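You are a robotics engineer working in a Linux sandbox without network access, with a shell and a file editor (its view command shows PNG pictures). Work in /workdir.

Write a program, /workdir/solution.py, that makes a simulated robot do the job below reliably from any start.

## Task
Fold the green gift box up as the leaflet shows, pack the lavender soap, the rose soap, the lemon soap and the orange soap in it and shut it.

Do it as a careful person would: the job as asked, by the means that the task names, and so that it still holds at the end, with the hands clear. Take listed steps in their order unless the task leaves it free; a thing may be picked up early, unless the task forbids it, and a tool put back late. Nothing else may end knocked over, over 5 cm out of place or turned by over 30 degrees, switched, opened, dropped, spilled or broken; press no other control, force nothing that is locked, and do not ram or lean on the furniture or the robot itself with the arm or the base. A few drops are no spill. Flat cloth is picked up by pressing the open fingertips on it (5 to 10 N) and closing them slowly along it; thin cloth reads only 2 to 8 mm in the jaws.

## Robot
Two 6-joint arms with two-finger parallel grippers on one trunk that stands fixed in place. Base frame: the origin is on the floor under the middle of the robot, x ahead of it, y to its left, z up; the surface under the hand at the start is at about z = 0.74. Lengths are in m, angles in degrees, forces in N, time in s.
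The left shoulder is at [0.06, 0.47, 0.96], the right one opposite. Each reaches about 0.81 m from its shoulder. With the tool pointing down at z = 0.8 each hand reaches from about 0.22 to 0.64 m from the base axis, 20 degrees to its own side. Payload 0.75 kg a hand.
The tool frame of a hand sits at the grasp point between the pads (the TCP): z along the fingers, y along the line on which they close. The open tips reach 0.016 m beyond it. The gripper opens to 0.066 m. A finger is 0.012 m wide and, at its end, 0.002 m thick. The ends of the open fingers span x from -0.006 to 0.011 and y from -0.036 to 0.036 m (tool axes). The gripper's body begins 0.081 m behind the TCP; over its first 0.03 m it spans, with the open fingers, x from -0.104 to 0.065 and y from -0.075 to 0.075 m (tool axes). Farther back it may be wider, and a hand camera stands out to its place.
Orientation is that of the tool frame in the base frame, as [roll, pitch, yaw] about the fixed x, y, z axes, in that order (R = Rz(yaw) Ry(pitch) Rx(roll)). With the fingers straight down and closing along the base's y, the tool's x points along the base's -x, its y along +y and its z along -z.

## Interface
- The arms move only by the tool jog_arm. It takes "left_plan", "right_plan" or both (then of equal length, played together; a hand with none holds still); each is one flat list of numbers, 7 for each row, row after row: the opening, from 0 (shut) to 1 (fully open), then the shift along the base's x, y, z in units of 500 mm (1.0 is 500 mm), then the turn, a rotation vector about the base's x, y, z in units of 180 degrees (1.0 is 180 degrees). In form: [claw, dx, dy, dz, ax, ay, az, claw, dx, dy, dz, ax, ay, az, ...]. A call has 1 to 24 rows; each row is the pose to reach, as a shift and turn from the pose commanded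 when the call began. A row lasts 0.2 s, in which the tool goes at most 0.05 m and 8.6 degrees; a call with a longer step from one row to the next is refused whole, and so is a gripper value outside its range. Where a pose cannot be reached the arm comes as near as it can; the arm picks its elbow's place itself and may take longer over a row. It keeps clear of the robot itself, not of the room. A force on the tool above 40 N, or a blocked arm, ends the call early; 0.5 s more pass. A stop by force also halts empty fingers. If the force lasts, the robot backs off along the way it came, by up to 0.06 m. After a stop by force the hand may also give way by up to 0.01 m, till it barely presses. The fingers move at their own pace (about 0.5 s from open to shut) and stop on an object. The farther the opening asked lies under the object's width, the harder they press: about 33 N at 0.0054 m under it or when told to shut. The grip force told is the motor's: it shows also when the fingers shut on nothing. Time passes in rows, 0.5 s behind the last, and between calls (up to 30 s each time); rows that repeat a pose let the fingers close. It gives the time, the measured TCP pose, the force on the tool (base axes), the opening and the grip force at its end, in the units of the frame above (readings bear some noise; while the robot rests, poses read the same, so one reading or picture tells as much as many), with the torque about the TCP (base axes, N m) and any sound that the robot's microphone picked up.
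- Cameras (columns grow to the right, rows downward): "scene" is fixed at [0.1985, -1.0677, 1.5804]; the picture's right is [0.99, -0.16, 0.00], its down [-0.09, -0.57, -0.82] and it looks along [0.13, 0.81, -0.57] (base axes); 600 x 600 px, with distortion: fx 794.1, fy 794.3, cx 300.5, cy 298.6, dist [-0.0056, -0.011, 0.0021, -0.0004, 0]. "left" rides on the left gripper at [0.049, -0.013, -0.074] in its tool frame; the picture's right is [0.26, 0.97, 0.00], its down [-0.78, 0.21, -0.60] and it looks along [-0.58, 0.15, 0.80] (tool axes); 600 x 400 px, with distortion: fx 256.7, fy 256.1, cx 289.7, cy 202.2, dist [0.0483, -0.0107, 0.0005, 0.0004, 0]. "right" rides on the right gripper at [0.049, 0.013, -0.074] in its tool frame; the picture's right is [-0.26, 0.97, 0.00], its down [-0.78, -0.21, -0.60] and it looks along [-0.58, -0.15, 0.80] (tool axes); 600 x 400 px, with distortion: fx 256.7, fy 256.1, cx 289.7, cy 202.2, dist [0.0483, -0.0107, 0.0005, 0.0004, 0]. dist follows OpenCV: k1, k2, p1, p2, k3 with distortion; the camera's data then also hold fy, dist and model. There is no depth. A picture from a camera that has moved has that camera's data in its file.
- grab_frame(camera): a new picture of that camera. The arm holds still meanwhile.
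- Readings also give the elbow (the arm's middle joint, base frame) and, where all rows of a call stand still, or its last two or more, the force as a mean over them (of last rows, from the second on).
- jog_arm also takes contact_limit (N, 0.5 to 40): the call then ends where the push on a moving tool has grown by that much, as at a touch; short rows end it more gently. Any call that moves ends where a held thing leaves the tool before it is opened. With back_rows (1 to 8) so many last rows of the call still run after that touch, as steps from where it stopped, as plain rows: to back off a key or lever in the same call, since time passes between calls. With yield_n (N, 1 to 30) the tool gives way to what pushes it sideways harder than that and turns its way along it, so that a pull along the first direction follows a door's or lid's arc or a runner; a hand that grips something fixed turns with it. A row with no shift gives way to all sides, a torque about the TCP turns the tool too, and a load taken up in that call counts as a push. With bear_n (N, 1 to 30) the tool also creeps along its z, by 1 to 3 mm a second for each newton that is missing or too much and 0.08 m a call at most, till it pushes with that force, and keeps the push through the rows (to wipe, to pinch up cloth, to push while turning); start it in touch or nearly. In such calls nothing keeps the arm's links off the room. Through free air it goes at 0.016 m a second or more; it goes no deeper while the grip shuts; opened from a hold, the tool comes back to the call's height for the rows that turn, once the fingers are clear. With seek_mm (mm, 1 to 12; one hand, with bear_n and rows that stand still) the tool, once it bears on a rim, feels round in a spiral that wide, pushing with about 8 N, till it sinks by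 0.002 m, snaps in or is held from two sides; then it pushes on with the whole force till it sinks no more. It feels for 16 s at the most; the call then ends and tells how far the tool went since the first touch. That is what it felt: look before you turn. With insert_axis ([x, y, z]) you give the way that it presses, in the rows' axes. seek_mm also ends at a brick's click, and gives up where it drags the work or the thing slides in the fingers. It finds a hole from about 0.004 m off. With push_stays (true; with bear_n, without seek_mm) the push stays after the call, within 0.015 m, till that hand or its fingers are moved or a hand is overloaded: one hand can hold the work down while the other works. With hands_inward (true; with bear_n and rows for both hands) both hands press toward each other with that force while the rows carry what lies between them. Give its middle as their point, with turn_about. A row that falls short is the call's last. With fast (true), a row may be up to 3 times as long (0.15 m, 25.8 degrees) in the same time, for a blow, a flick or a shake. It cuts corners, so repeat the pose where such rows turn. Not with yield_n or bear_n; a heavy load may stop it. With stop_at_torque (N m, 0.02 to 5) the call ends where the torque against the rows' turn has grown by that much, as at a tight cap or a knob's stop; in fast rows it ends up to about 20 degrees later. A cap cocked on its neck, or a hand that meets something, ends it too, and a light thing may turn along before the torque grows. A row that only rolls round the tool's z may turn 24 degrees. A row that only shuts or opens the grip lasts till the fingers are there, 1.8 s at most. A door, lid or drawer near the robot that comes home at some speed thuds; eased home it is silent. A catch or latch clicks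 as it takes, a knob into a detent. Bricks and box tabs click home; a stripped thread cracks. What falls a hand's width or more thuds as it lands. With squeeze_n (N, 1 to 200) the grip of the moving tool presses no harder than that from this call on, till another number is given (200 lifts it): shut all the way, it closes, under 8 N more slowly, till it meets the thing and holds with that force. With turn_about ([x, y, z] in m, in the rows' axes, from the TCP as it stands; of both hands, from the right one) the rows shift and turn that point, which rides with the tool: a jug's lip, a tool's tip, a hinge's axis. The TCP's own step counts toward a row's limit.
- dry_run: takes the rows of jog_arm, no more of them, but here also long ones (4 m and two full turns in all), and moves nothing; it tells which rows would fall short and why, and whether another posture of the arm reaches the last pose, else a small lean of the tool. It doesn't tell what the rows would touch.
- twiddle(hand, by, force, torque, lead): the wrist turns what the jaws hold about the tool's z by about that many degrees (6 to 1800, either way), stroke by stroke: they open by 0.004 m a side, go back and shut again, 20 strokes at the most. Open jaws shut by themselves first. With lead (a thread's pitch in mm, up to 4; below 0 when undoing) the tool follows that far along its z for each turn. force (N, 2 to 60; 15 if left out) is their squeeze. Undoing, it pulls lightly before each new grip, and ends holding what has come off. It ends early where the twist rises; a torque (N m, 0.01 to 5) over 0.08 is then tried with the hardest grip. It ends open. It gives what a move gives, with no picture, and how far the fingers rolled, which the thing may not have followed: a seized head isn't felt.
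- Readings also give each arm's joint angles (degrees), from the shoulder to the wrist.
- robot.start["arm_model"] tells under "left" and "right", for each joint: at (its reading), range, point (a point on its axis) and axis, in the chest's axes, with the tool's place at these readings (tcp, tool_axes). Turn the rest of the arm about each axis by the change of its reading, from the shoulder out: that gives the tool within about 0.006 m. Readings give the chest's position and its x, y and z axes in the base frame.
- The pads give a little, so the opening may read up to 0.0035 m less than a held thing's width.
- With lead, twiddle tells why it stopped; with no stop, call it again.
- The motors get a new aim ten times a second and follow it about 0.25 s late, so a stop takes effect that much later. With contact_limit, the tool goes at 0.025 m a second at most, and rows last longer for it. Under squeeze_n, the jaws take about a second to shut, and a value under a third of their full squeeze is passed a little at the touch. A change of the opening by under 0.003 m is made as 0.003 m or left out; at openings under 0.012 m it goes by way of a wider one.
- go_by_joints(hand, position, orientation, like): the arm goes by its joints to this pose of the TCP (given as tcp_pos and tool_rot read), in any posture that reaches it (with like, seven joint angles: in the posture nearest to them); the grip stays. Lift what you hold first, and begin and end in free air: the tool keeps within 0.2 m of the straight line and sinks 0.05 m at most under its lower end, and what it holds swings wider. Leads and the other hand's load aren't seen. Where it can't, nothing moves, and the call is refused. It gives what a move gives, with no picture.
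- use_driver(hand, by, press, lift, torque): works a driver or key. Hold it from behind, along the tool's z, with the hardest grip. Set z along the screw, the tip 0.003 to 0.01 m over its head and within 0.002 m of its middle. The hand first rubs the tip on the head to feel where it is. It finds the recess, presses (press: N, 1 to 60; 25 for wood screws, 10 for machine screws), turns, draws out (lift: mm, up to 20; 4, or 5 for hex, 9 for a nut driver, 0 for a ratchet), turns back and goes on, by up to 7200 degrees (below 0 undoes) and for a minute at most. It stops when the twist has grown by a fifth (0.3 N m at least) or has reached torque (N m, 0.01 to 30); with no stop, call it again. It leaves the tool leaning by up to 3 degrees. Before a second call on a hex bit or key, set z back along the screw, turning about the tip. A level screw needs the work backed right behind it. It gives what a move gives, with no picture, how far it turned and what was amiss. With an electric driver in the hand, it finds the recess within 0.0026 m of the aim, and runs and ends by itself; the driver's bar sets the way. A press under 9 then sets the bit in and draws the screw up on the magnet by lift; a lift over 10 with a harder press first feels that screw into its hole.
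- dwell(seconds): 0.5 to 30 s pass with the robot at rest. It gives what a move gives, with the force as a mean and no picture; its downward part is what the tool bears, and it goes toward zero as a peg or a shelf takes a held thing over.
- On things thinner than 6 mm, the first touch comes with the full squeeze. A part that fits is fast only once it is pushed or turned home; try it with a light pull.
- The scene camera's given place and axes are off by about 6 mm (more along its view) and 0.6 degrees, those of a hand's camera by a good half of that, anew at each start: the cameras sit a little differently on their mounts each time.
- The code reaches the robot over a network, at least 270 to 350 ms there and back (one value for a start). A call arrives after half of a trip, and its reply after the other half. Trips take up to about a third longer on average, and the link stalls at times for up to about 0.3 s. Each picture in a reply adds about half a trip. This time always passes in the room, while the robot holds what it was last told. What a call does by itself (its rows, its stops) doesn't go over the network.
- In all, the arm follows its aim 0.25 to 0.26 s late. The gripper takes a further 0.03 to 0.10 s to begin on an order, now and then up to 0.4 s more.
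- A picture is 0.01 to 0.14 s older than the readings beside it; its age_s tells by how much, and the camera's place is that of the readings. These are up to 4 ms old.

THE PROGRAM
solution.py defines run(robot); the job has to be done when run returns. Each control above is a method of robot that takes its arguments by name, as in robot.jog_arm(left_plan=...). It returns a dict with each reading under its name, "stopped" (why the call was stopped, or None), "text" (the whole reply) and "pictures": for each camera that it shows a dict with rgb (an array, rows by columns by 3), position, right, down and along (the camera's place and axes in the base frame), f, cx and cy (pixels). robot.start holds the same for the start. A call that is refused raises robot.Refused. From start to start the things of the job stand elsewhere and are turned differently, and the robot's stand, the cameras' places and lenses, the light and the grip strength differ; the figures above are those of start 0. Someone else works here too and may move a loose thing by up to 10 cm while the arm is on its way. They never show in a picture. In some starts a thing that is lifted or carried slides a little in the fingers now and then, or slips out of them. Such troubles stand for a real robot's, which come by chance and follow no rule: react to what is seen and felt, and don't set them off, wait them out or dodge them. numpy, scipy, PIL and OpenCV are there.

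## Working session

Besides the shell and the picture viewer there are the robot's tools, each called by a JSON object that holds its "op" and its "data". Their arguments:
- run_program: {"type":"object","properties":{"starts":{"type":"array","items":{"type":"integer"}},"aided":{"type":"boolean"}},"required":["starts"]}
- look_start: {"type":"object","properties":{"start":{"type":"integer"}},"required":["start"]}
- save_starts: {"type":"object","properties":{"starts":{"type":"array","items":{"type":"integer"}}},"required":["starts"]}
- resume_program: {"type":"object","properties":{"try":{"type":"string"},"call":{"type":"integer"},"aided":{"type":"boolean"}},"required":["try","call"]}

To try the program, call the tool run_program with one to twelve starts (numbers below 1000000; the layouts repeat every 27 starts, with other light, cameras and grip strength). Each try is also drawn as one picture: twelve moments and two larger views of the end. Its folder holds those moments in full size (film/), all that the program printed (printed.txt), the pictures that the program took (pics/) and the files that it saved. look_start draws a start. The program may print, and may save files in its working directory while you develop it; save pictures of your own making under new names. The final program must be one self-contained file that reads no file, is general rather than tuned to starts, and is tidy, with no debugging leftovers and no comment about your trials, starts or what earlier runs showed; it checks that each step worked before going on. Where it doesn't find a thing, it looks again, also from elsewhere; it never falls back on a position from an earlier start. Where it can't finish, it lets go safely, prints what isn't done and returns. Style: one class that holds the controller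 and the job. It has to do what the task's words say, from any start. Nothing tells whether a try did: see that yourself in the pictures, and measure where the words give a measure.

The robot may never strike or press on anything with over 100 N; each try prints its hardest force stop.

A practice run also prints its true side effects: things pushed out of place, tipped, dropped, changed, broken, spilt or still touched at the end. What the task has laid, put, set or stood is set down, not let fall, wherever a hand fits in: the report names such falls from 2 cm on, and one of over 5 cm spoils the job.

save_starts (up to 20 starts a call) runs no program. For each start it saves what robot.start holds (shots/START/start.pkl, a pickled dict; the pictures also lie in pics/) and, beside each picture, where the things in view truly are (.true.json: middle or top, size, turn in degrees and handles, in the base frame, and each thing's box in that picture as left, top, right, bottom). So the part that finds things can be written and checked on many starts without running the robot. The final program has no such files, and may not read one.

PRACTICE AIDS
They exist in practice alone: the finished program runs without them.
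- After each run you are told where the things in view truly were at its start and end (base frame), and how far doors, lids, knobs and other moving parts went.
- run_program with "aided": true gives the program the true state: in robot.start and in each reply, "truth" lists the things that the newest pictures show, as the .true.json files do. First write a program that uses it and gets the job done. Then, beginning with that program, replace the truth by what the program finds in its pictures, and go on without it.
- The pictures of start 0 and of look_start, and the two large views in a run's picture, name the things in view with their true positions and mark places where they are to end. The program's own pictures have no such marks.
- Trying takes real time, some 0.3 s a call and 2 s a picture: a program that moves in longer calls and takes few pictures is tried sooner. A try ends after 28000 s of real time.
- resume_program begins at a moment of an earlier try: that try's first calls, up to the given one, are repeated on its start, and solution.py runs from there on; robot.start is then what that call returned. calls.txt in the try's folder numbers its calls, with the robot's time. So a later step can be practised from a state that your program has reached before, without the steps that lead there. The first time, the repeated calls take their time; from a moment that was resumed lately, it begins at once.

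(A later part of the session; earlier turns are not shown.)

```bash
cd /workdir; ls dev runs | head -100; wc -l dev/*.py
```

```text
dev:
P.npy
a1.py
a2.py
a3.py
aid.py
ba.py
base.py
build.sh
cal.json
cal.py
check.py
e1.py
e2.py
e3.py
e4.py
fake.py
flat.py
geo.py
half.json
id.py
id2.py
job.py
k.py
k2.py
kin.py
last.sh
m0.png
m1.png
m2.png
mont.py
motion.py
o1.py
opt.py
s1.py
see.py
sum.py
t1.py
true_pose.json
util.py
v.png
x.py
x1.py
xb.py

runs:
003_start24
004_start0
004_start4
004_start7
005_start0
006_start7
007_start7
008_start7
009_start7
010_start7
011_start7
012_start7
013_start7
014_start7
015_start7
016_start7
017_start7
018_start7
019_start7
020_start7
021_start7
022_start22
022_start7
023_start7
024_start0
025_start0
025_start7
026_start0
027_start7
028_start7
   11 dev/a1.py
   27 dev/a2.py
   22 dev/a3.py
   47 dev/aid.py
   27 dev/ba.py
   27 dev/base.py
   17 dev/cal.py
   41 dev/check.py
   18 dev/e1.py
   25 dev/e2.py
   22 dev/e3.py
   18 dev/e4.py
   31 dev/fake.py
   67 dev/flat.py
   64 dev/geo.py
   17 dev/id.py
   15 dev/id2.py
  186 dev/job.py
   12 dev/k.py
   19 dev/k2.py
   25 dev/kin.py
   12 dev/mont.py
  178 dev/motion.py
    5 dev/o1.py
   35 dev/opt.py
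   28 dev/s1.py
  166 dev/see.py
    9 dev/sum.py
   19 dev/t1.py
   15 dev/util.py
   29 dev/x.py
   31 dev/x1.py
   22 dev/xb.py
 1287 total
```

```bash
cd /workdir; cat dev/motion.py dev/geo.py
```

```text
import cv2
import numpy as np
from scipy import ndimage
from scipy.linalg import block_diag
from scipy.spatial import cKDTree
from scipy.spatial.transform import Rotation

HANDS = ("left", "right")
JOINTS = [0, 1, 3, 4, 5, 6]
TABLE = 740.0
OPEN = 66.0
STIFFNESS = np.array([3, 6, 7, 0.9, 2.4, 0.3])
DOWN = np.diag([-1.0, 1.0, -1.0])


def rot(vector):
    """Rotation matrix of a rotation vector in radians."""
    return cv2.Rodrigues(np.asarray(vector, float))[0]


def log(matrix):
    """Rotation vector, in radians, of a rotation matrix."""
    return Rotation.from_matrix(matrix).as_rotvec()


def yawed(degrees):
    return rot([0, 0, np.radians(degrees)])


class Motion:
    def __init__(self, robot):
        self.robot = robot
        self.reading = robot.start
        self.chain, self.aim, self.bias, self.push = {}, {}, {}, {}
        self.opening, self.goal = {}, {}
        for hand in HANDS:
            model = robot.start["arm_model"][hand]
            chest = np.array([0, 0, 960.0])
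            axes = np.array(model["axis"])[JOINTS]
            self.chain[hand] = dict(
                zero=np.radians(np.array(model["at"])[JOINTS]),
                points=np.array(model["point"])[JOINTS] * 1000 + chest,
                axes=axes / np.linalg.norm(axes, axis=1)[:, None],
                tcp=np.array(model["tcp"]) * 1000 + chest,
                frame=rot(log(np.array(model["tool_axes"]).T)),
                limits=np.radians(np.array(model["range"])[JOINTS]))
            self.bias[hand] = np.zeros(6)
            self.load = {hand: 0.0 for hand in HANDS}
            self.aim[hand] = self.joints(hand)
            self.goal[hand] = self.joints(hand)
            self.push[hand] = np.zeros(6)
            self.opening[hand] = robot.start[hand + "_width"] * 1000
        self.state, self.doubt, self.angles = np.zeros(len(SPREAD)), np.diag(SPREAD ** 2), {}

    @property
    def box(self):
        return self.state[BOX]

    def offset(self, hand):
        return np.radians(self.state[OFFSET[hand]])

    # ---- kinematics
    def forward(self, hand, q):
        """TCP, tool axes and Jacobian of an arm at the joint angles q."""
        chain = self.chain[hand]
        frame, shift, axes, points = np.eye(3), np.zeros(3), [], []
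        for axis, point, angle in zip(chain["axes"], chain["points"], q - chain["zero"]):
            axes.append(frame @ axis)
            points.append(frame @ point + shift)
            turn = rot(axis * angle)
            shift = shift + frame @ (point - turn @ point)
            frame = frame @ turn
        tcp = frame @ chain["tcp"] + shift
        axes = np.array(axes)
        return tcp, frame @ chain["frame"], np.vstack([np.cross(axes, tcp - points).T, axes.T])

    def inverse(self, hand, tcp, frame, q):
        """Joint angles near q that give a pose, or None."""
        limits = self.chain[hand]["limits"]
        weight = np.array([1, 1, 1, 200, 200, 200.0])
        for _ in range(40):
            at, axes, jacobian = self.forward(hand, q)
            error = np.r_[tcp - at, log(frame @ axes.T)] * weight
            if np.abs(error).max() < 0.01:
                return q
            jacobian = jacobian * weight[:, None]
            step = np.linalg.solve(jacobian.T @ jacobian + np.eye(6), jacobian.T @ error)
            q = np.clip(q + step * min(1, 0.3 / np.abs(step).max()), *limits.T)
        return None

    def joints(self, hand):
        return np.radians(np.array(self.reading[hand + "_joint angles"])[JOINTS])

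    def tool(self, hand):
        """Where a hand truly is: TCP and axes."""
        return self.forward(hand, self.joints(hand) + self.offset(hand))[:2]

    def target(self, hand):
        return self.forward(hand, self.goal[hand] + self.offset(hand))[:2]

    def trace(self, hand, way, pace):
        """Joint readings and openings, row by row, along straight legs through the given poses."""
        q, opening, rows = self.goal[hand] + self.offset(hand), self.opening[hand], []
        tcp, frame, _ = self.forward(hand, q)
        for to, axes, width in way:
            turn = log(axes @ frame.T)
            count = int(np.ceil(max(np.linalg.norm(to - tcp) / pace, np.degrees(np.linalg.norm(turn)) / min(6, pace / 3), 1e-3)))
            for k in np.arange(1, count + 1) / count:
                q = self.inverse(hand, tcp + k * (to - tcp), rot(k * turn) @ frame, q)
                if q is None:
                    raise RuntimeError(f"the {hand} hand does not reach {to.round()}")
                rows.append((q - self.offset(hand), opening + k * (width - opening)))
            tcp, frame, opening = to, axes, width
        return rows

    def move(self, ways, pace=22.0, free=True, **options):
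        plans = {hand: self.trace(hand, way, pace) for hand, way in ways.items()}
        count = max(len(rows) for rows in plans.values())
        steps = []
        last = {hand: (self.aim[hand], self.opening[hand]) for hand in plans}
        for k in range(count):
            step = {hand: self.lead(hand, *rows[min(k, len(rows) - 1)]) for hand, rows in plans.items()}
            parts = 1
            for hand in plans:
                (a, axes, _), (b, turned, _) = self.forward(hand, last[hand][0]), self.forward(hand, step[hand][0])
                parts = max(parts, np.linalg.norm(b - a) / 45, np.degrees(np.linalg.norm(log(turned @ axes.T))) / 7.5)
            parts = int(np.ceil(parts))
            for share in np.arange(1, parts + 1) / parts:
                steps.append({hand: [a + share * (b - a) for a, b in zip(last[hand], step[hand])] for hand in plans})
            last = step
        for first in range(0, len(steps), 24):
            self.play(steps[first:first + 24], options)
        for hand in plans:
            if free is True or free == hand:
                self.learn(hand)

    def slack(self, hand, q):
        """How far each joint sags under the arm's weight, and how far friction lets it trail."""
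        _, axes, jacobian = self.forward(hand, q)
        lever = (np.cross(jacobian[3:].T, 130 * axes[:, 2])[:, 2] - jacobian[2]) / 1000
        sag = np.array([0, -0.2, 0.35, -0.03, 0.03, 0]) + lever * [0, 3.4, 0, 6.3, 4, 0]
        band = np.array([0.18, 0.33, 0.45, 0.17, 0.26, 0.17])
        band[1] += 1.9 * abs(lever[1] + self.load[hand] * jacobian[2, 1] / 25000)
        return np.radians(sag) + self.bias[hand], np.radians(band)

    def lead(self, hand, goal, opening):
        """The aim that takes the joints to a goal against their friction."""
        self.push[hand] = np.clip(self.push[hand] + (goal - self.goal[hand]) / np.radians(0.15), -1, 1)
        self.goal[hand], self.opening[hand] = goal, opening
        sag, band = self.slack(hand, goal)
        bend = np.radians(self.forward(hand, goal)[2][2] * self.load[hand] / 1000 / STIFFNESS)
        return goal - sag - bend + band * self.push[hand], opening

    def anchor(self, hand, tcp, frame):
        """Goes to a pose by the joints; the commanded pose is exactly known from then on."""
        angles = Rotation.from_matrix(frame).as_euler("xyz", degrees=True)
        self.reading = self.robot.go_by_joints(hand=hand, position=(tcp / 1000).tolist(), orientation=angles.tolist())
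        self.aim[hand] = self.inverse(hand, tcp, frame, self.joints(hand))
        self.goal[hand], self.push[hand] = self.joints(hand), np.zeros(6)

    def play(self, steps, options):
        arguments = {}
        for hand in steps[0]:
            tcp, frame, _ = self.forward(hand, self.aim[hand])
            flat = []
            for step in steps:
                self.aim[hand], opening = step[hand]
                to, axes, _ = self.forward(hand, self.aim[hand])
                flat += [min(max(opening / OPEN, 0), 1), *((to - tcp) / 500), *(log(axes @ frame.T) / np.pi)]
            arguments[hand + "_plan"] = [float(v) for v in flat]
        self.reading = self.robot.jog_arm(**arguments, **options)
        if self.reading["stopped"] or "short" in self.reading["text"]:
            print("STOP", (self.reading["stopped"] or "")[:90], [l[:200] for l in self.reading["text"].split("\n") if "short" in l])
            for hand in steps[0]:
                self.aim[hand], self.goal[hand], self.push[hand] = self.joints(hand), self.joints(hand), np.zeros(6)

    def learn(self, hand):
        self.bias[hand] += 0.2 * (self.joints(hand) - self.goal[hand]) * (np.abs(self.push[hand]) == 1)


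def mirrored(half):
    return half + [(-u, v) for u, v in half[::-1]]


def make_panels():
    """The blank, in mm about the middle of its base: parent, hinge point, way out from it, outline."""
    panels = {
        "base": (None, None, None, mirrored([(86.5, -76.5), (86.5, 76.5)])),
        "front wall": ("base", (0, -76.5), (0, -1), mirrored([(86.5, -124.75), (86.5, -76.5)])),
        "wall top": ("front wall", (0, -124.75), (0, -1), mirrored([(84, -131.5), (84.3, -124.75)])),
        "inner wall": ("wall top", (0, -131.5), (0, -1), mirrored([(81.2, -178), (84, -131.5)])),
        "back wall": ("base", (0, 76.5), (0, 1), mirrored([(86, 76.5), (86, 124.75)])),
        "lid": ("back wall", (0, 124.75), (0, 1), mirrored([(82.5, 124.75), (82, 267.7)])),
        "lid flap": ("lid", (0, 267.7), (0, 1), mirrored([(76.5, 267.7), (65.2, 307.4)]))}
    for name, sign in (("left", -1), ("right", 1)):
        for part, parent, hinge, way, outline in (
                ("side", "base", (86.5, 0), (1, 0), [(86.5, -73.2), (135, -73.2), (135, 73.2), (86.5, 73.2)]),
                ("front ear", name + " side", (111, -73.2), (0, -1),
                 [(89.5, -73.2), (89.5, -133.4), (123.2, -133.5), (133.2, -113.2), (133, -73.2)]),
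                ("back ear", name + " side", (111, 73.2), (0, 1),
                 [(89.5, 73.2), (132.7, 73.2), (132.8, 109.1), (122.6, 129.2), (89.5, 129.3)]),
                ("tab", "inner wall", (47, -178), (0, -1), [(29, -178), (32, -181), (62, -181), (65, -178)]),
                ("lid wing", "lid", (82, 205), (1, 0),
                 [(82, 131.9), (90.3, 133.6), (100.9, 141.1), (112.5, 157.3), (121.8, 175.5), (121.6, 245.8), (82, 260.9)])):
            hinge, way, *outline = [(sign * u, v) for u, v in [hinge, way] + outline[::sign]]
            panels[f"{name} {part}"] = (parent, hinge, way, outline)
    return panels


PANELS = make_panels()


def folded(angles):
    """Turn and shift of each panel's middle plane in the box's frame, for the given crease angles."""
    places = {"base": (np.eye(3), np.array([0, 0, 1.5]))}
    for name, (parent, hinge, way, _) in PANELS.items():
        if parent:
            frame, shift = places[parent]
            turn = rot(np.array([way[1], -way[0], 0]) * np.radians(angles.get(name, 0)))
            pivot = np.array([*hinge, 0])
            places[name] = (frame @ turn, shift + frame @ (pivot - turn @ pivot))
    return places


def make_slabs():
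    """For each panel: the planes that bound it, and points along its edges with their directions."""
    slabs = {}
    for name, (*_, outline) in PANELS.items():
        corners = np.c_[outline, np.zeros(len(outline))]
        sides = np.roll(corners, -1, 0) - corners
        lengths = np.linalg.norm(sides, axis=1)
        normals = np.cross(sides / lengths[:, None], [0, 0, 1])
        normals *= np.sign(np.sum(normals * (corners - corners.mean(0)), 1))[:, None]
        planes = np.vstack([np.c_[normals, np.sum(normals * corners, 1)], [0, 0, 1, 1.5], [0, 0, -1, 1.5]])
        rim = [(*(corner + side * share + [0, 0, face]), *(side / length))
               for corner, side, length in zip(corners, sides, lengths) for face in (-1.5, 1.5)
               for share in (np.arange(int(length / 3) + 1) + 0.5) / (int(length / 3) + 1)]
        slabs[name] = planes, np.array(rim)
    return slabs


SLABS = make_slabs()
```

```bash
cd /workdir; cat dev/see.py
```

```text
BOX = slice(0, 3)
OFFSET = {"left": slice(3, 9), "right": slice(9, 15)}
MOUNT = {"left": slice(15, 21), "right": slice(21, 27), "scene": slice(27, 33)}
SPREAD = np.r_[30, 30, 10, [1, 1, 1, 2.5, 2.5, 1.5] * 2, [2.5, 2.5, 2.5, 0.3, 0.3, 0.3] * 2, 5, 5, 8, 0.5, 0.5, 0.5]


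class Sight:
    def digest(self, camera, picture):
        """A picture with what is needed of it: colours against the table's, and the card's outline."""
        image = cv2.GaussianBlur(picture["rgb"].astype(np.float32), (0, 0), 0.8)
        logs = np.log(image + 8)
        light = image.min(2)
        bright = light > np.percentile(light, 85)
        tint = logs - logs[..., 1:2]
        tint -= np.median(tint[bright], 0)
        green = (tint[..., 0] < -0.3) & (tint[..., 2] < -0.1)
        green = ndimage.binary_opening(green, np.ones((3, 3)))
        bare = (np.abs(tint).max(2) < 0.13) & (light > 0.4 * np.median(light[bright]))
        red = image[..., 0]
        slope = np.dstack([cv2.Sobel(red, cv2.CV_32F, 1, 0), cv2.Sobel(red, cv2.CV_32F, 0, 1)]) / 8
        steep = np.linalg.norm(slope, axis=2)
        y, x = np.nonzero(ndimage.binary_dilation(green, iterations=4) & (steep > 4))
        at, normal = np.c_[x, y], slope[y, x] / steep[y, x, None]

        def beside(field, distance):
            return ndimage.map_coordinates(field.astype(np.float32), (at + distance * normal).T[::-1], order=1)

        before, peak, after = beside(steep, -1), steep[y, x], beside(steep, 1)
        keep = (peak > before) & (peak >= after) & (beside(bare, 4) > 0.6) & (beside(green, -4) > 0.6)
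        at = (at + normal * (0.5 * (before - after) / (before - 2 * peak + after - 1e-6))[:, None])[keep]
        step = len(at) // 500 + 1
        view = dict(camera=camera, picture=picture, tint=tint, light=light, green=green, bare=bare)
        view["edges"] = self.rays(view, at[::step])[:, :2] * picture["f"]
        view["normals"] = normal[keep][::step]
        view["place"] = np.array(picture["position"]) * 1000
        view["axes"] = rot(log(np.c_[picture["right"], picture["down"], picture["along"]]))
        view["joints"] = self.joints(camera) if camera in HANDS else None
        return view

    def rays(self, view, pixels):
        picture = view["picture"]
        lens = np.array([[picture["f"], 0, picture["cx"]], [0, picture["fy"], picture["cy"]], [0, 0, 1]])
        if not len(pixels):
            return np.zeros((0, 3))
        flat = cv2.undistortPoints(np.asarray(pixels, float)[:, None], lens, np.array(picture["dist"], float))[:, 0]
        return np.c_[flat, np.ones(len(flat))]

    def camera(self, view, state):
        """Where the camera of a view truly was, and its axes."""
        mount = state[MOUNT[view["camera"]]]
        place, axes = view["place"] + view["axes"] @ mount[:3], view["axes"] @ rot(np.radians(mount[3:]))
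        if view["joints"] is not None:
            tcp, frame, _ = self.forward(view["camera"], view["joints"])
            true_tcp, true_frame, _ = self.forward(view["camera"], view["joints"] + np.radians(state[OFFSET[view["camera"]]]))
            turn = true_frame @ frame.T
            place, axes = true_tcp + turn @ (place - tcp), turn @ axes
        return place, axes

    def seen_from(self, view, state, angles):
        """Each panel's turn and shift in the camera's frame."""
        place, axes = self.camera(view, state)
        turn, shift = axes.T @ yawed(state[2]), axes.T @ ([*state[:2], TABLE] - place)
        return {name: (turn @ frame, turn @ origin + shift) for name, (frame, origin) in folded(angles).items()}

    def covered(self, panels, rays):
        """Which of a camera's rays meet one of the panels."""
        met = np.zeros(len(rays), bool)
        for name, (frame, shift) in panels.items():
            planes = SLABS[name][0]
            normals = planes[:, :3] @ frame.T
            rate = normals @ rays.T
            depth = (planes[:, 3] + normals @ shift)[:, None] / (rate + 1e-12)
            met |= np.where(rate < 0, depth, 0).max(0) < np.where(rate < 0, np.inf, depth).min(0)
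        return met

    def outline(self, view, panels):
        """The panels' outline as the camera would see it: owner, point on it, pixel and outward normal."""
        focus = view["picture"]["f"]
        owners = np.concatenate([[k] * len(SLABS[name][1]) for k, name in enumerate(panels)])
        rim = np.vstack([SLABS[name][1] for name in panels])
        points, ways = self.moved(panels, owners, rim[:, :3]), self.moved(panels, owners, rim[:, :3] + rim[:, 3:])
        keep = points[:, 2] > 0.45 * np.linalg.norm(points, axis=1)
        owners, rim, rays, ways = owners[keep], rim[keep], (points / points[:, 2:])[keep], (ways / ways[:, 2:])[keep]
        normals = np.cross(ways - rays, [0, 0, 1])
        normals /= np.linalg.norm(normals, axis=1)[:, None] + 1e-12
        ahead, behind = (self.covered(panels, rays + normals * sign * 0.25 / focus) for sign in (1, -1))
        normals[ahead] *= -1
        keep = ahead != behind
        return owners[keep], rim[keep, :3], rays[keep, :2] * focus, normals[keep, :2]

    def moved(self, panels, owners, points):
        frames, shifts = (np.array(part)[owners] for part in zip(*panels.values()))
        return np.einsum("nij,nj->ni", frames, points) + shifts

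    def fit(self, views, loose, scales=(25, 12, 6, 3, 1.5, 1, 1)):
        """Fits the box's place, the arms' and cameras' errors and the loose creases to the outlines seen."""
        size = len(self.state)
        prior = np.r_[self.state, [self.angles.get(name, 0) for name in loose]]
        trust = block_diag(np.linalg.inv(self.doubt), np.diag([spread ** -2.0 for spread in loose.values()]).reshape(len(loose), len(loose)))

        def panels(view, values):
            return self.seen_from(view, values, {**self.angles, **dict(zip(loose, values[size:]))})

        values = prior.copy()
        for scale in np.repeat(scales, 2):
            known, pull, agreed = trust.copy(), trust @ (prior - values), 0
            for view in views:
                owners, points, pixels, normals = self.outline(view, panels(view, values))
                if min(len(pixels), len(view["edges"])) < 10:
                    continue
                stretch = 15 + 2 * scale
                apart, nearest = cKDTree(np.c_[pixels, stretch * normals]).query(np.c_[view["edges"], stretch * view["normals"]])

                def miss(trial):
                    seen = self.moved(panels(view, trial), owners[nearest], points[nearest])
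                    return np.sum((view["edges"] - seen[:, :2] / seen[:, 2:] * view["picture"]["f"]) * normals[nearest], 1)

                error, slopes = miss(values), np.zeros((len(apart), len(values)))
                indices = np.arange(len(values))
                for k in np.r_[indices[BOX], indices[MOUNT[view["camera"]]], indices[OFFSET.get(view["camera"], slice(0))], indices[size:]]:
                    slopes[:, k] = (error - miss(values + 0.02 * (indices == k))) / 0.02
                weight = (apart < 10 + 3 * scale) / (1 + (error / scale) ** 2) ** 2 / (12 * min(scale, 3) ** 2)
                known += slopes.T @ (slopes * weight[:, None])
                pull += slopes.T @ (error * weight)
                agreed += np.sum((np.abs(error) < 1.5) & (apart < 13))
            values += np.linalg.solve(known, pull)
        doubt = np.linalg.inv(known)
        return values[:size], doubt[:size, :size], dict(zip(loose, values[size:])), agreed

    def feel(self, hand, point, height):
        """Takes in that a point of a hand, given in its tool frame, is at a known height."""
        tcp, frame, jacobian = self.forward(hand, self.joints(hand) + np.radians(self.state[OFFSET[hand]]))
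        slope = np.zeros(len(self.state))
        slope[OFFSET[hand]] = np.radians(jacobian[2] + np.cross(jacobian[3:].T, frame @ point)[:, 2])
        gain = self.doubt @ slope / (slope @ self.doubt @ slope + 0.5 ** 2)
        miss = height - (tcp + frame @ point)[2]
        self.state = self.state + gain * miss
        self.doubt = self.doubt - np.outer(gain, slope @ self.doubt)
        return miss

    def misfit(self, views, state, angles):
        """The share of the card's pixels that a state and crease angles do not explain."""
        wrong = total = 1
        for view in views:
            y, x = np.nonzero((view["green"] | view["bare"])[::5, ::5])
            green = view["green"][y * 5, x * 5]
            covered = self.covered(self.seen_from(view, state, angles), self.rays(view, np.c_[x, y] * 5))
            wrong, total = wrong + np.sum(green != covered), total + np.sum(green | covered)
        return wrong / total

    def grab(self, camera):
        return self.digest(camera, self.robot.grab_frame(camera=camera)["pictures"][camera])

    def look(self, cameras, guesses=({},), spread=12, moved=8):
        """Finds the box anew, and the creases named in the guesses, starting from each guess in turn."""
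        views = [self.grab(camera) for camera in cameras]
        self.doubt[BOX, BOX] += np.diag([moved, moved, moved / 4]) ** 2
        self.doubt[3:15, 3:15] += np.eye(12) * 0.05 ** 2
        before, results = self.angles, []
        for guess in guesses:
            self.angles = {**before, **guess}
            state, doubt, angles, agreed = self.fit(views, dict.fromkeys(guess, spread))
            results.append((self.misfit(views, state, {**before, **angles}), state, doubt, {**before, **angles}, agreed))
        self.wrong, self.state, self.doubt, self.angles, self.agreed = min(results, key=lambda result: result[0])
```

```bash
cd /workdir; cat dev/job.py dev/aid.py dev/build.sh dev/last.sh
```

```text
YAW = 8.0
SHOULDER = {"left": np.array([60, 470.0]), "right": np.array([60, -470.0])}
OTHER = {"left": "right", "right": "left"}


def sin(degrees):
    return np.sin(np.radians(degrees))


def cos(degrees):
    return np.cos(np.radians(degrees))


class Job(Motion, Sight):
    def world(self, points, box=None):
        x, y, yaw = self.box if box is None else box
        return np.asarray(points, float) @ yawed(yaw).T + [x, y, TABLE]

    def local(self, points):
        return (np.asarray(points, float) - [*self.box[:2], TABLE]) @ yawed(self.box[2])

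    def place(self, point, heading, side=0, back=0, opening=0, finger=0):
        """The pose that puts the end of a finger on a point."""
        frame = yawed(heading) @ DOWN @ rot([np.radians(side), 0, 0]) @ rot([0, -np.radians(back), 0])
        rise = np.array([0, 0, 4.5 * abs(sin(back))])
        return point + rise - frame @ [3.5, finger * opening / 2, 16], frame, opening

    def pose(self, point, heading, *lean, **grip):
        return self.place(self.world(point), self.box[2] + heading, *lean, **grip)

    def natural(self, hand, point, least=10):
        """A pose for the shut fingertips that leans toward the hand's shoulder as far as the reach asks."""
        way = point[:2] - SHOULDER[hand]
        back = np.degrees(np.arcsin(np.clip((np.linalg.norm(way) - 565) / 216, sin(least), 0.7)))
        return self.place(point, np.degrees(np.arctan2(way[1], way[0])), 0, back)

    def tip(self, hand, finger=0):
        tcp, frame = self.tool(hand)
        return tcp + frame @ [3.5, finger * self.reading[hand + "_width"] * 500, 16]

    def raised(self, pose, height):
        tcp, frame, opening = pose
        return np.array([*tcp[:2], max(tcp[2], TABLE + height)]), frame, opening

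    def above(self, hand, pose, height=110):
        """The way up from where a hand is and over to above a pose."""
        return [self.raised((*self.target(hand), self.opening[hand]), height), self.raised(pose, height)]

    def rest(self, *hands):
        spots = {"left": ([300, 230, TABLE + 150], -40), "right": ([300, -250, TABLE + 150], 40)}
        self.move({hand: self.above(hand, self.place(np.array(spots[hand][0]), spots[hand][1], opening=OPEN), 120) for hand in hands}, pace=40)

    def wait(self, seconds):
        self.reading = self.robot.dwell(seconds=seconds)

    def press(self, poses, force):
        """Sets fingertips down on the card and presses on it."""
        self.move({hand: self.above(hand, pose) + [self.shifted(pose, 25)] for hand, pose in poses.items()}, pace=30)
        self.move({hand: [pose] for hand, pose in poses.items()}, pace=7, free=False)
        self.bear(force, *poses)
        for hand in poses:
            self.touch(hand, 3)

    def shifted(self, pose, height):
        return (pose[0] + [0, 0, height], *pose[1:])

    def bear(self, force, *hands):
        self.load.update(dict.fromkeys(hands, force))
        self.move({hand: [(*self.target(hand), self.opening[hand])] * 2 for hand in hands}, free=False)

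    def touch(self, hand, height):
        """Takes in that the lowest corner of a hand's fingers rests on a surface."""
        half, frame = self.reading[hand + "_width"] * 500, self.tool(hand)[1]
        corners = np.array([(x, sign * (half + 2), 16) for x in (-1, 8) for sign in (1, -1)])
        self.feel(hand, corners[np.argmin(corners @ frame[2])], TABLE + height)

    def release(self, *hands):
        self.load.update(dict.fromkeys(hands, 0))
        poses = {hand: (*self.tool(hand), self.opening[hand]) for hand in hands}
        self.move({hand: [self.shifted(pose, by) for by in (3, 12, 40)] for hand, pose in poses.items()}, pace=10, free=False)

    def slide(self, goal, spots):
        """Slides the box to a pose under both hands' fingertips."""
        start = self.box.copy()
        self.press({hand: self.natural(hand, self.world(spot)) for hand, spot in spots.items()}, 8)
        count = int(np.abs((goal - start) * [1, 1, 3]).max() / 12) + 1
        boxes = [start + (goal - start) * k / count for k in range(1, count + 1)]
        self.move({hand: [self.natural(hand, self.world(spot, box)) for box in boxes] for hand, spot in spots.items()}, free=False)
        self.box[:] = goal
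        self.release(*spots)

    def hold(self, hand, spot, lean, at=None, force=16):
        """Pins the box under a hand, and first draws it along so that the pinned spot comes to a place."""
        self.press({hand: self.pose((*spot, 3), *lean)}, force if at is None else 8)
        if at is not None:
            start = self.tip(hand)[:2] - self.box[:2]
            self.box[:2] += at - self.world((*spot, 0))[:2]
            self.move({hand: [self.pose((*spot, 3), *lean)]}, pace=12, free=False)
            self.box[:2] = self.tip(hand)[:2] - start
            self.move({hand: [self.pose((*spot, 3), *lean)]}, pace=12, free=False)
            self.bear(force, hand)

    def fold_up(self, name, width, lifter, heading, back, holder_lean, at, most=195, seconds=30):
        """Lifts a panel off the table and folds it over while the other hand pins its neighbour."""
        hinge, way = (np.array(vector, float) for vector in PANELS[name][1:3])
        finger = np.sign(way @ [-sin(heading), cos(heading)])
        spot = hinge - 103 * way

        def lift(out, z, lean, opening=OPEN):
            return self.pose((*(hinge + out * way), z), heading, finger * lean, back, opening=opening, finger=finger)

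        holder = OTHER[lifter]
        self.hold(holder, spot, holder_lean, at)
        self.move({lifter: self.above(lifter, lift(width + 10, 50, 6)) + [lift(width + 10, 50, 6)]}, pace=30)
        self.look([lifter])
        self.move({lifter: [lift(width + 8, 8, 6)]}, pace=12, free=lifter)
        self.move({lifter: [lift(width + 4, -2, 6), lift(width - 10, -3, 6), lift(width - 24, -2, 6)]}, pace=8, free=False)
        self.note("preload", lifter, finger)
        for angle in (10, 20, 30, 40):
            self.move({lifter: [lift((width - 26) * cos(angle), (width - 12) * sin(angle) - 1, 6 + angle / 4)]}, pace=4, free=False)
            self.note(angle, lifter, finger)
        self.move({lifter: [lift(width, 20, 14), lift(width + 9, 16, 14), lift(width + 8, 10, 14)]}, pace=10, free=False)
        self.look([lifter], [{name: 6}])
        low = [(width + 5, -2), (width - 13, -2), (width - 22, 3), (width - 30, 9), (width - 38, 14), (3, 0.42 * width), (-6, 0.46 * width)]
        for (out, z), lean in zip(low, (14, 15, 17, 20, 23, 26, 29)):
            self.move({lifter: [lift(out, z, lean)]}, pace=6, free=False)
            self.note((out, round(z)), lifter, finger)
        radius = 0.62 * width
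        arc = [lift(radius * cos(angle), 1.5 + radius * sin(angle), min(36, angle / 4), max(45, 100 - angle / 3)) for angle in range(120, most + 1, 15)]
        for pose in arc:
            self.move({lifter: [pose]}, pace=8, free=False)
            self.note("arc", lifter, finger)
        if seconds:
            self.wait(seconds)
        self.move({lifter: arc[::-1] + [lift(0, radius + 5, 26), lift(22, width - 5, 20), lift(25, width + 30, 14)]}, pace=10, free=False)
        self.release(holder)
        self.look([lifter], [{name: angle} for angle in (80, 45, 10)])

    def fold_ears(self, end):
        """Turns the two front or back ears in."""
        hand, way = ("right", -1) if end == "front" else ("left", 1)
        holder = OTHER[hand]
        self.hold(holder, (0, -45 * way), (0, -28 * way, 0), np.array([385, -45 * way - 10 * way]), force=12)
        for side, sign in (("right", 1), ("left", -1)):
            def push(angle, radius, z):
                return self.pose((sign * (88 + radius * -sin(angle)), way * (73.2 + radius * cos(angle)), z), 0, 20 * way, 0)
            self.move({hand: self.above(hand, push(-45, 45, 80))}, pace=30, free=hand)
            self.look([hand])
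            self.move({hand: [push(-45, 45, 30)]}, free=hand)
            for angle in range(-15, 151, 15):
                self.move({hand: [push(angle, 37, 30)]}, pace=10, free=False)
                if angle % 45 == 0 or angle == 150:
                    self.note(angle, hand)
            self.wait(30)
            self.move({hand: [push(angle, 40, 30) for angle in (135, 110, 85, 60)] + [push(55, 42, 70)]}, pace=10, free=False)
            self.angles[f"{side} {end} ear"] = 80
        self.release(holder)
        self.look([hand])

    def stages(self):
        def begin():
            for hand in HANDS:
                self.anchor(hand, self.forward(hand, self.joints(hand))[0] + [0, 20 * (hand == "left"), 20], DOWN)
            self.rest(*HANDS)
            self.look(HANDS)
            goal = np.array([355, 30, YAW])
            for _ in range(3):
                self.slide(goal, {"left": (0, 170, 3), "right": (0, -150, 3)})
                self.rest(*HANDS)
                self.look(HANDS, moved=15)
                if (np.abs(self.box - goal) < [10, 10, 3]).all():
                    break
        def far():
            self.fold_up("right side", 48.5, "left", -90, 22, (-12, -19, 21), None)
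            self.rest(*HANDS)
        def near():
            self.fold_up("left side", 48.5, "right", 90, 20, (42, 0, -21), np.array([421, 22]))
            self.rest(*HANDS)
        def ears():
            self.fold_ears("front")
            self.rest(*HANDS)
            self.fold_ears("back")
            self.rest(*HANDS)
        return [begin, far, near, ears]
import json,builtins,pickle,glob,os
def print(*a): builtins.print(*a,file=open('log.txt','a')) if not os.environ.get('FAKE') else builtins.print(*a)
np.set_printoptions(precision=0,suppress=True,linewidth=200)
OFFS={7:{'left':[.3,1.1,-1.3,-2.8,2.2,-.5],'right':[.2,-.2,.5,.8,-1.2,-1.2]},0:{'left':[1,-1.5,1.1,-1,-2.3,.7],'right':[2.2,.8,-.3,-4.8,-1.3,-1.7]}}
def short(n): return ''.join(w[0] for w in n.split())
class Aid(Job):
    def truth(s):
        T={t['name'][15:]:t for t in s.reading['truth'] if 'gift' in t['name']}
        ang=dict(getattr(s,'tang',{})); ang.update({k:t['now'] for k,t in T.items() if 'now' in t}); s.tang=ang
        F=folded(ang); A=[];B=[]
        if len(T)<4: return s.box,ang,None
        for k,t in T.items():
            if 'pivot' in t and k in('front wall','back wall','left side','right side','lid','lid flap','inner wall'):
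                R,sh=F[k]; A.append((R@[*PANELS[k][1],0]+sh)[:2]); B.append(np.array(t['pivot'][:2])*1000)
        if '' in T: A.append([0,0]); B.append(np.array(T['']['centre'][:2])*1000)
        A=np.array(A)@[1,1j]; B=np.array(B)@[1,1j]; r=np.sum((B-B.mean())*np.conj(A-A.mean())); r/=abs(r); c=B.mean()-r*A.mean()
        return np.array([c.real,c.imag,np.degrees(np.angle(r))]),ang,T.get('',{}).get('tilt')
    def look(s,cams,guesses=({},),**k):
        pre=(s.state.copy(),s.doubt.copy(),dict(s.angles)); s.pics=[]
        Job.look(s,cams,guesses,**k)
        box,ang,tilt=s.truth(); s.kept=getattr(s,'kept',0)+1
        pickle.dump(dict(cams=cams,pics=s.pics,guesses=guesses,k=k,pre=pre,read={k:v for k,v in s.reading.items() if k not in('pictures','text')},truth=(box,ang,tilt)),open('v%03d.pkl'%s.kept,'wb')); s.pics=[]
        print('LOOK',s.kept,s.box,'err',s.box-box,'n',s.agreed,'wrong %.2f'%s.wrong,'est',s.angs({k:s.angles[k] for k in guesses[0]}),'| true',s.angs(ang),'tilt %s'%tilt if tilt else '')
    def digest(s,cam,pic):
        s.pics=getattr(s,'pics',[])[-3:]+[pic]; return Job.digest(s,cam,pic)
    def angs(s,a): return ' '.join(f'{short(k)}={v:.0f}' for k,v in a.items() if abs(v)>1)
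    def note(s,tag,h,finger=0):
        if os.environ.get('FAKE'): return
        box,ang,tilt=s.truth(); old=getattr(s,'noted',{}); ch={k:v for k,v in ang.items() if abs(v-old.get(k,0))>.9}; s.noted={**old,**ch}
        g,Rg=s.target(h); p=s.tip(h,finger); e=(p-g-Rg@[3.5,finger*s.opening[h]/2,16])@yawed(box[2])
        print('  ',tag,'tip',(p-[*box[:2],TABLE])@yawed(box[2]),'lag',e,'dbox',np.r_[(box[:2]-s.box[:2])@yawed(box[2])[:2,:2],box[2]-s.box[2]],' '.join(f'{short(k)}={v:.0f}' for k,v in ch.items()),'tilt %s'%tilt if tilt else '',*[l for l in s.reading['text'].split('\n') if 'sound' in l.lower() or 'click' in l.lower()])
    def snap(s,*cams):
        for c in cams or ('scene',): s.robot.grab_frame(camera=c)
def run(robot):
    if robot.start['time_s']>0:
        f=max(glob.glob('/workdir/runs/*/st_%.1f.pkl'%robot.start['time_s'])); s=Aid.__new__(Aid); s.__dict__=pickle.load(open(f,'rb')); s.robot=robot; s.reading=robot.start
    else:
        s=Aid(robot); s.stage=0
        s.state[BOX]=s.truth()[0]
    for f in s.stages()[s.stage:LAST]:
        print('==',f.__name__)
        try: f()
        except Exception:
            import traceback; print(traceback.format_exc()[-700:]); break
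        s.stage+=1; s.snap(); s.reading=robot.dwell(seconds=.5)
        print('== saved',s.stage,'t',s.reading['time_s'])
        pickle.dump({k:v for k,v in s.__dict__.items() if k not in('robot','reading')},open('st_%.1f.pkl'%s.reading['time_s'],'wb'))
cd /workdir; (cat dev/motion.py dev/geo.py dev/see.py dev/job.py dev/aid.py; echo "LAST=${1:-99}") > solution.py
cd /workdir; d=${2:-$(ls -d runs/* | tail -1)}; echo $d; cut -c1-${1:-200} $d/log.txt; for t in $(grep '== saved' $d/log.txt | awk '{print $5}'); do grep " $(printf %.1f $t) s dwell" $d/calls.txt; done
```

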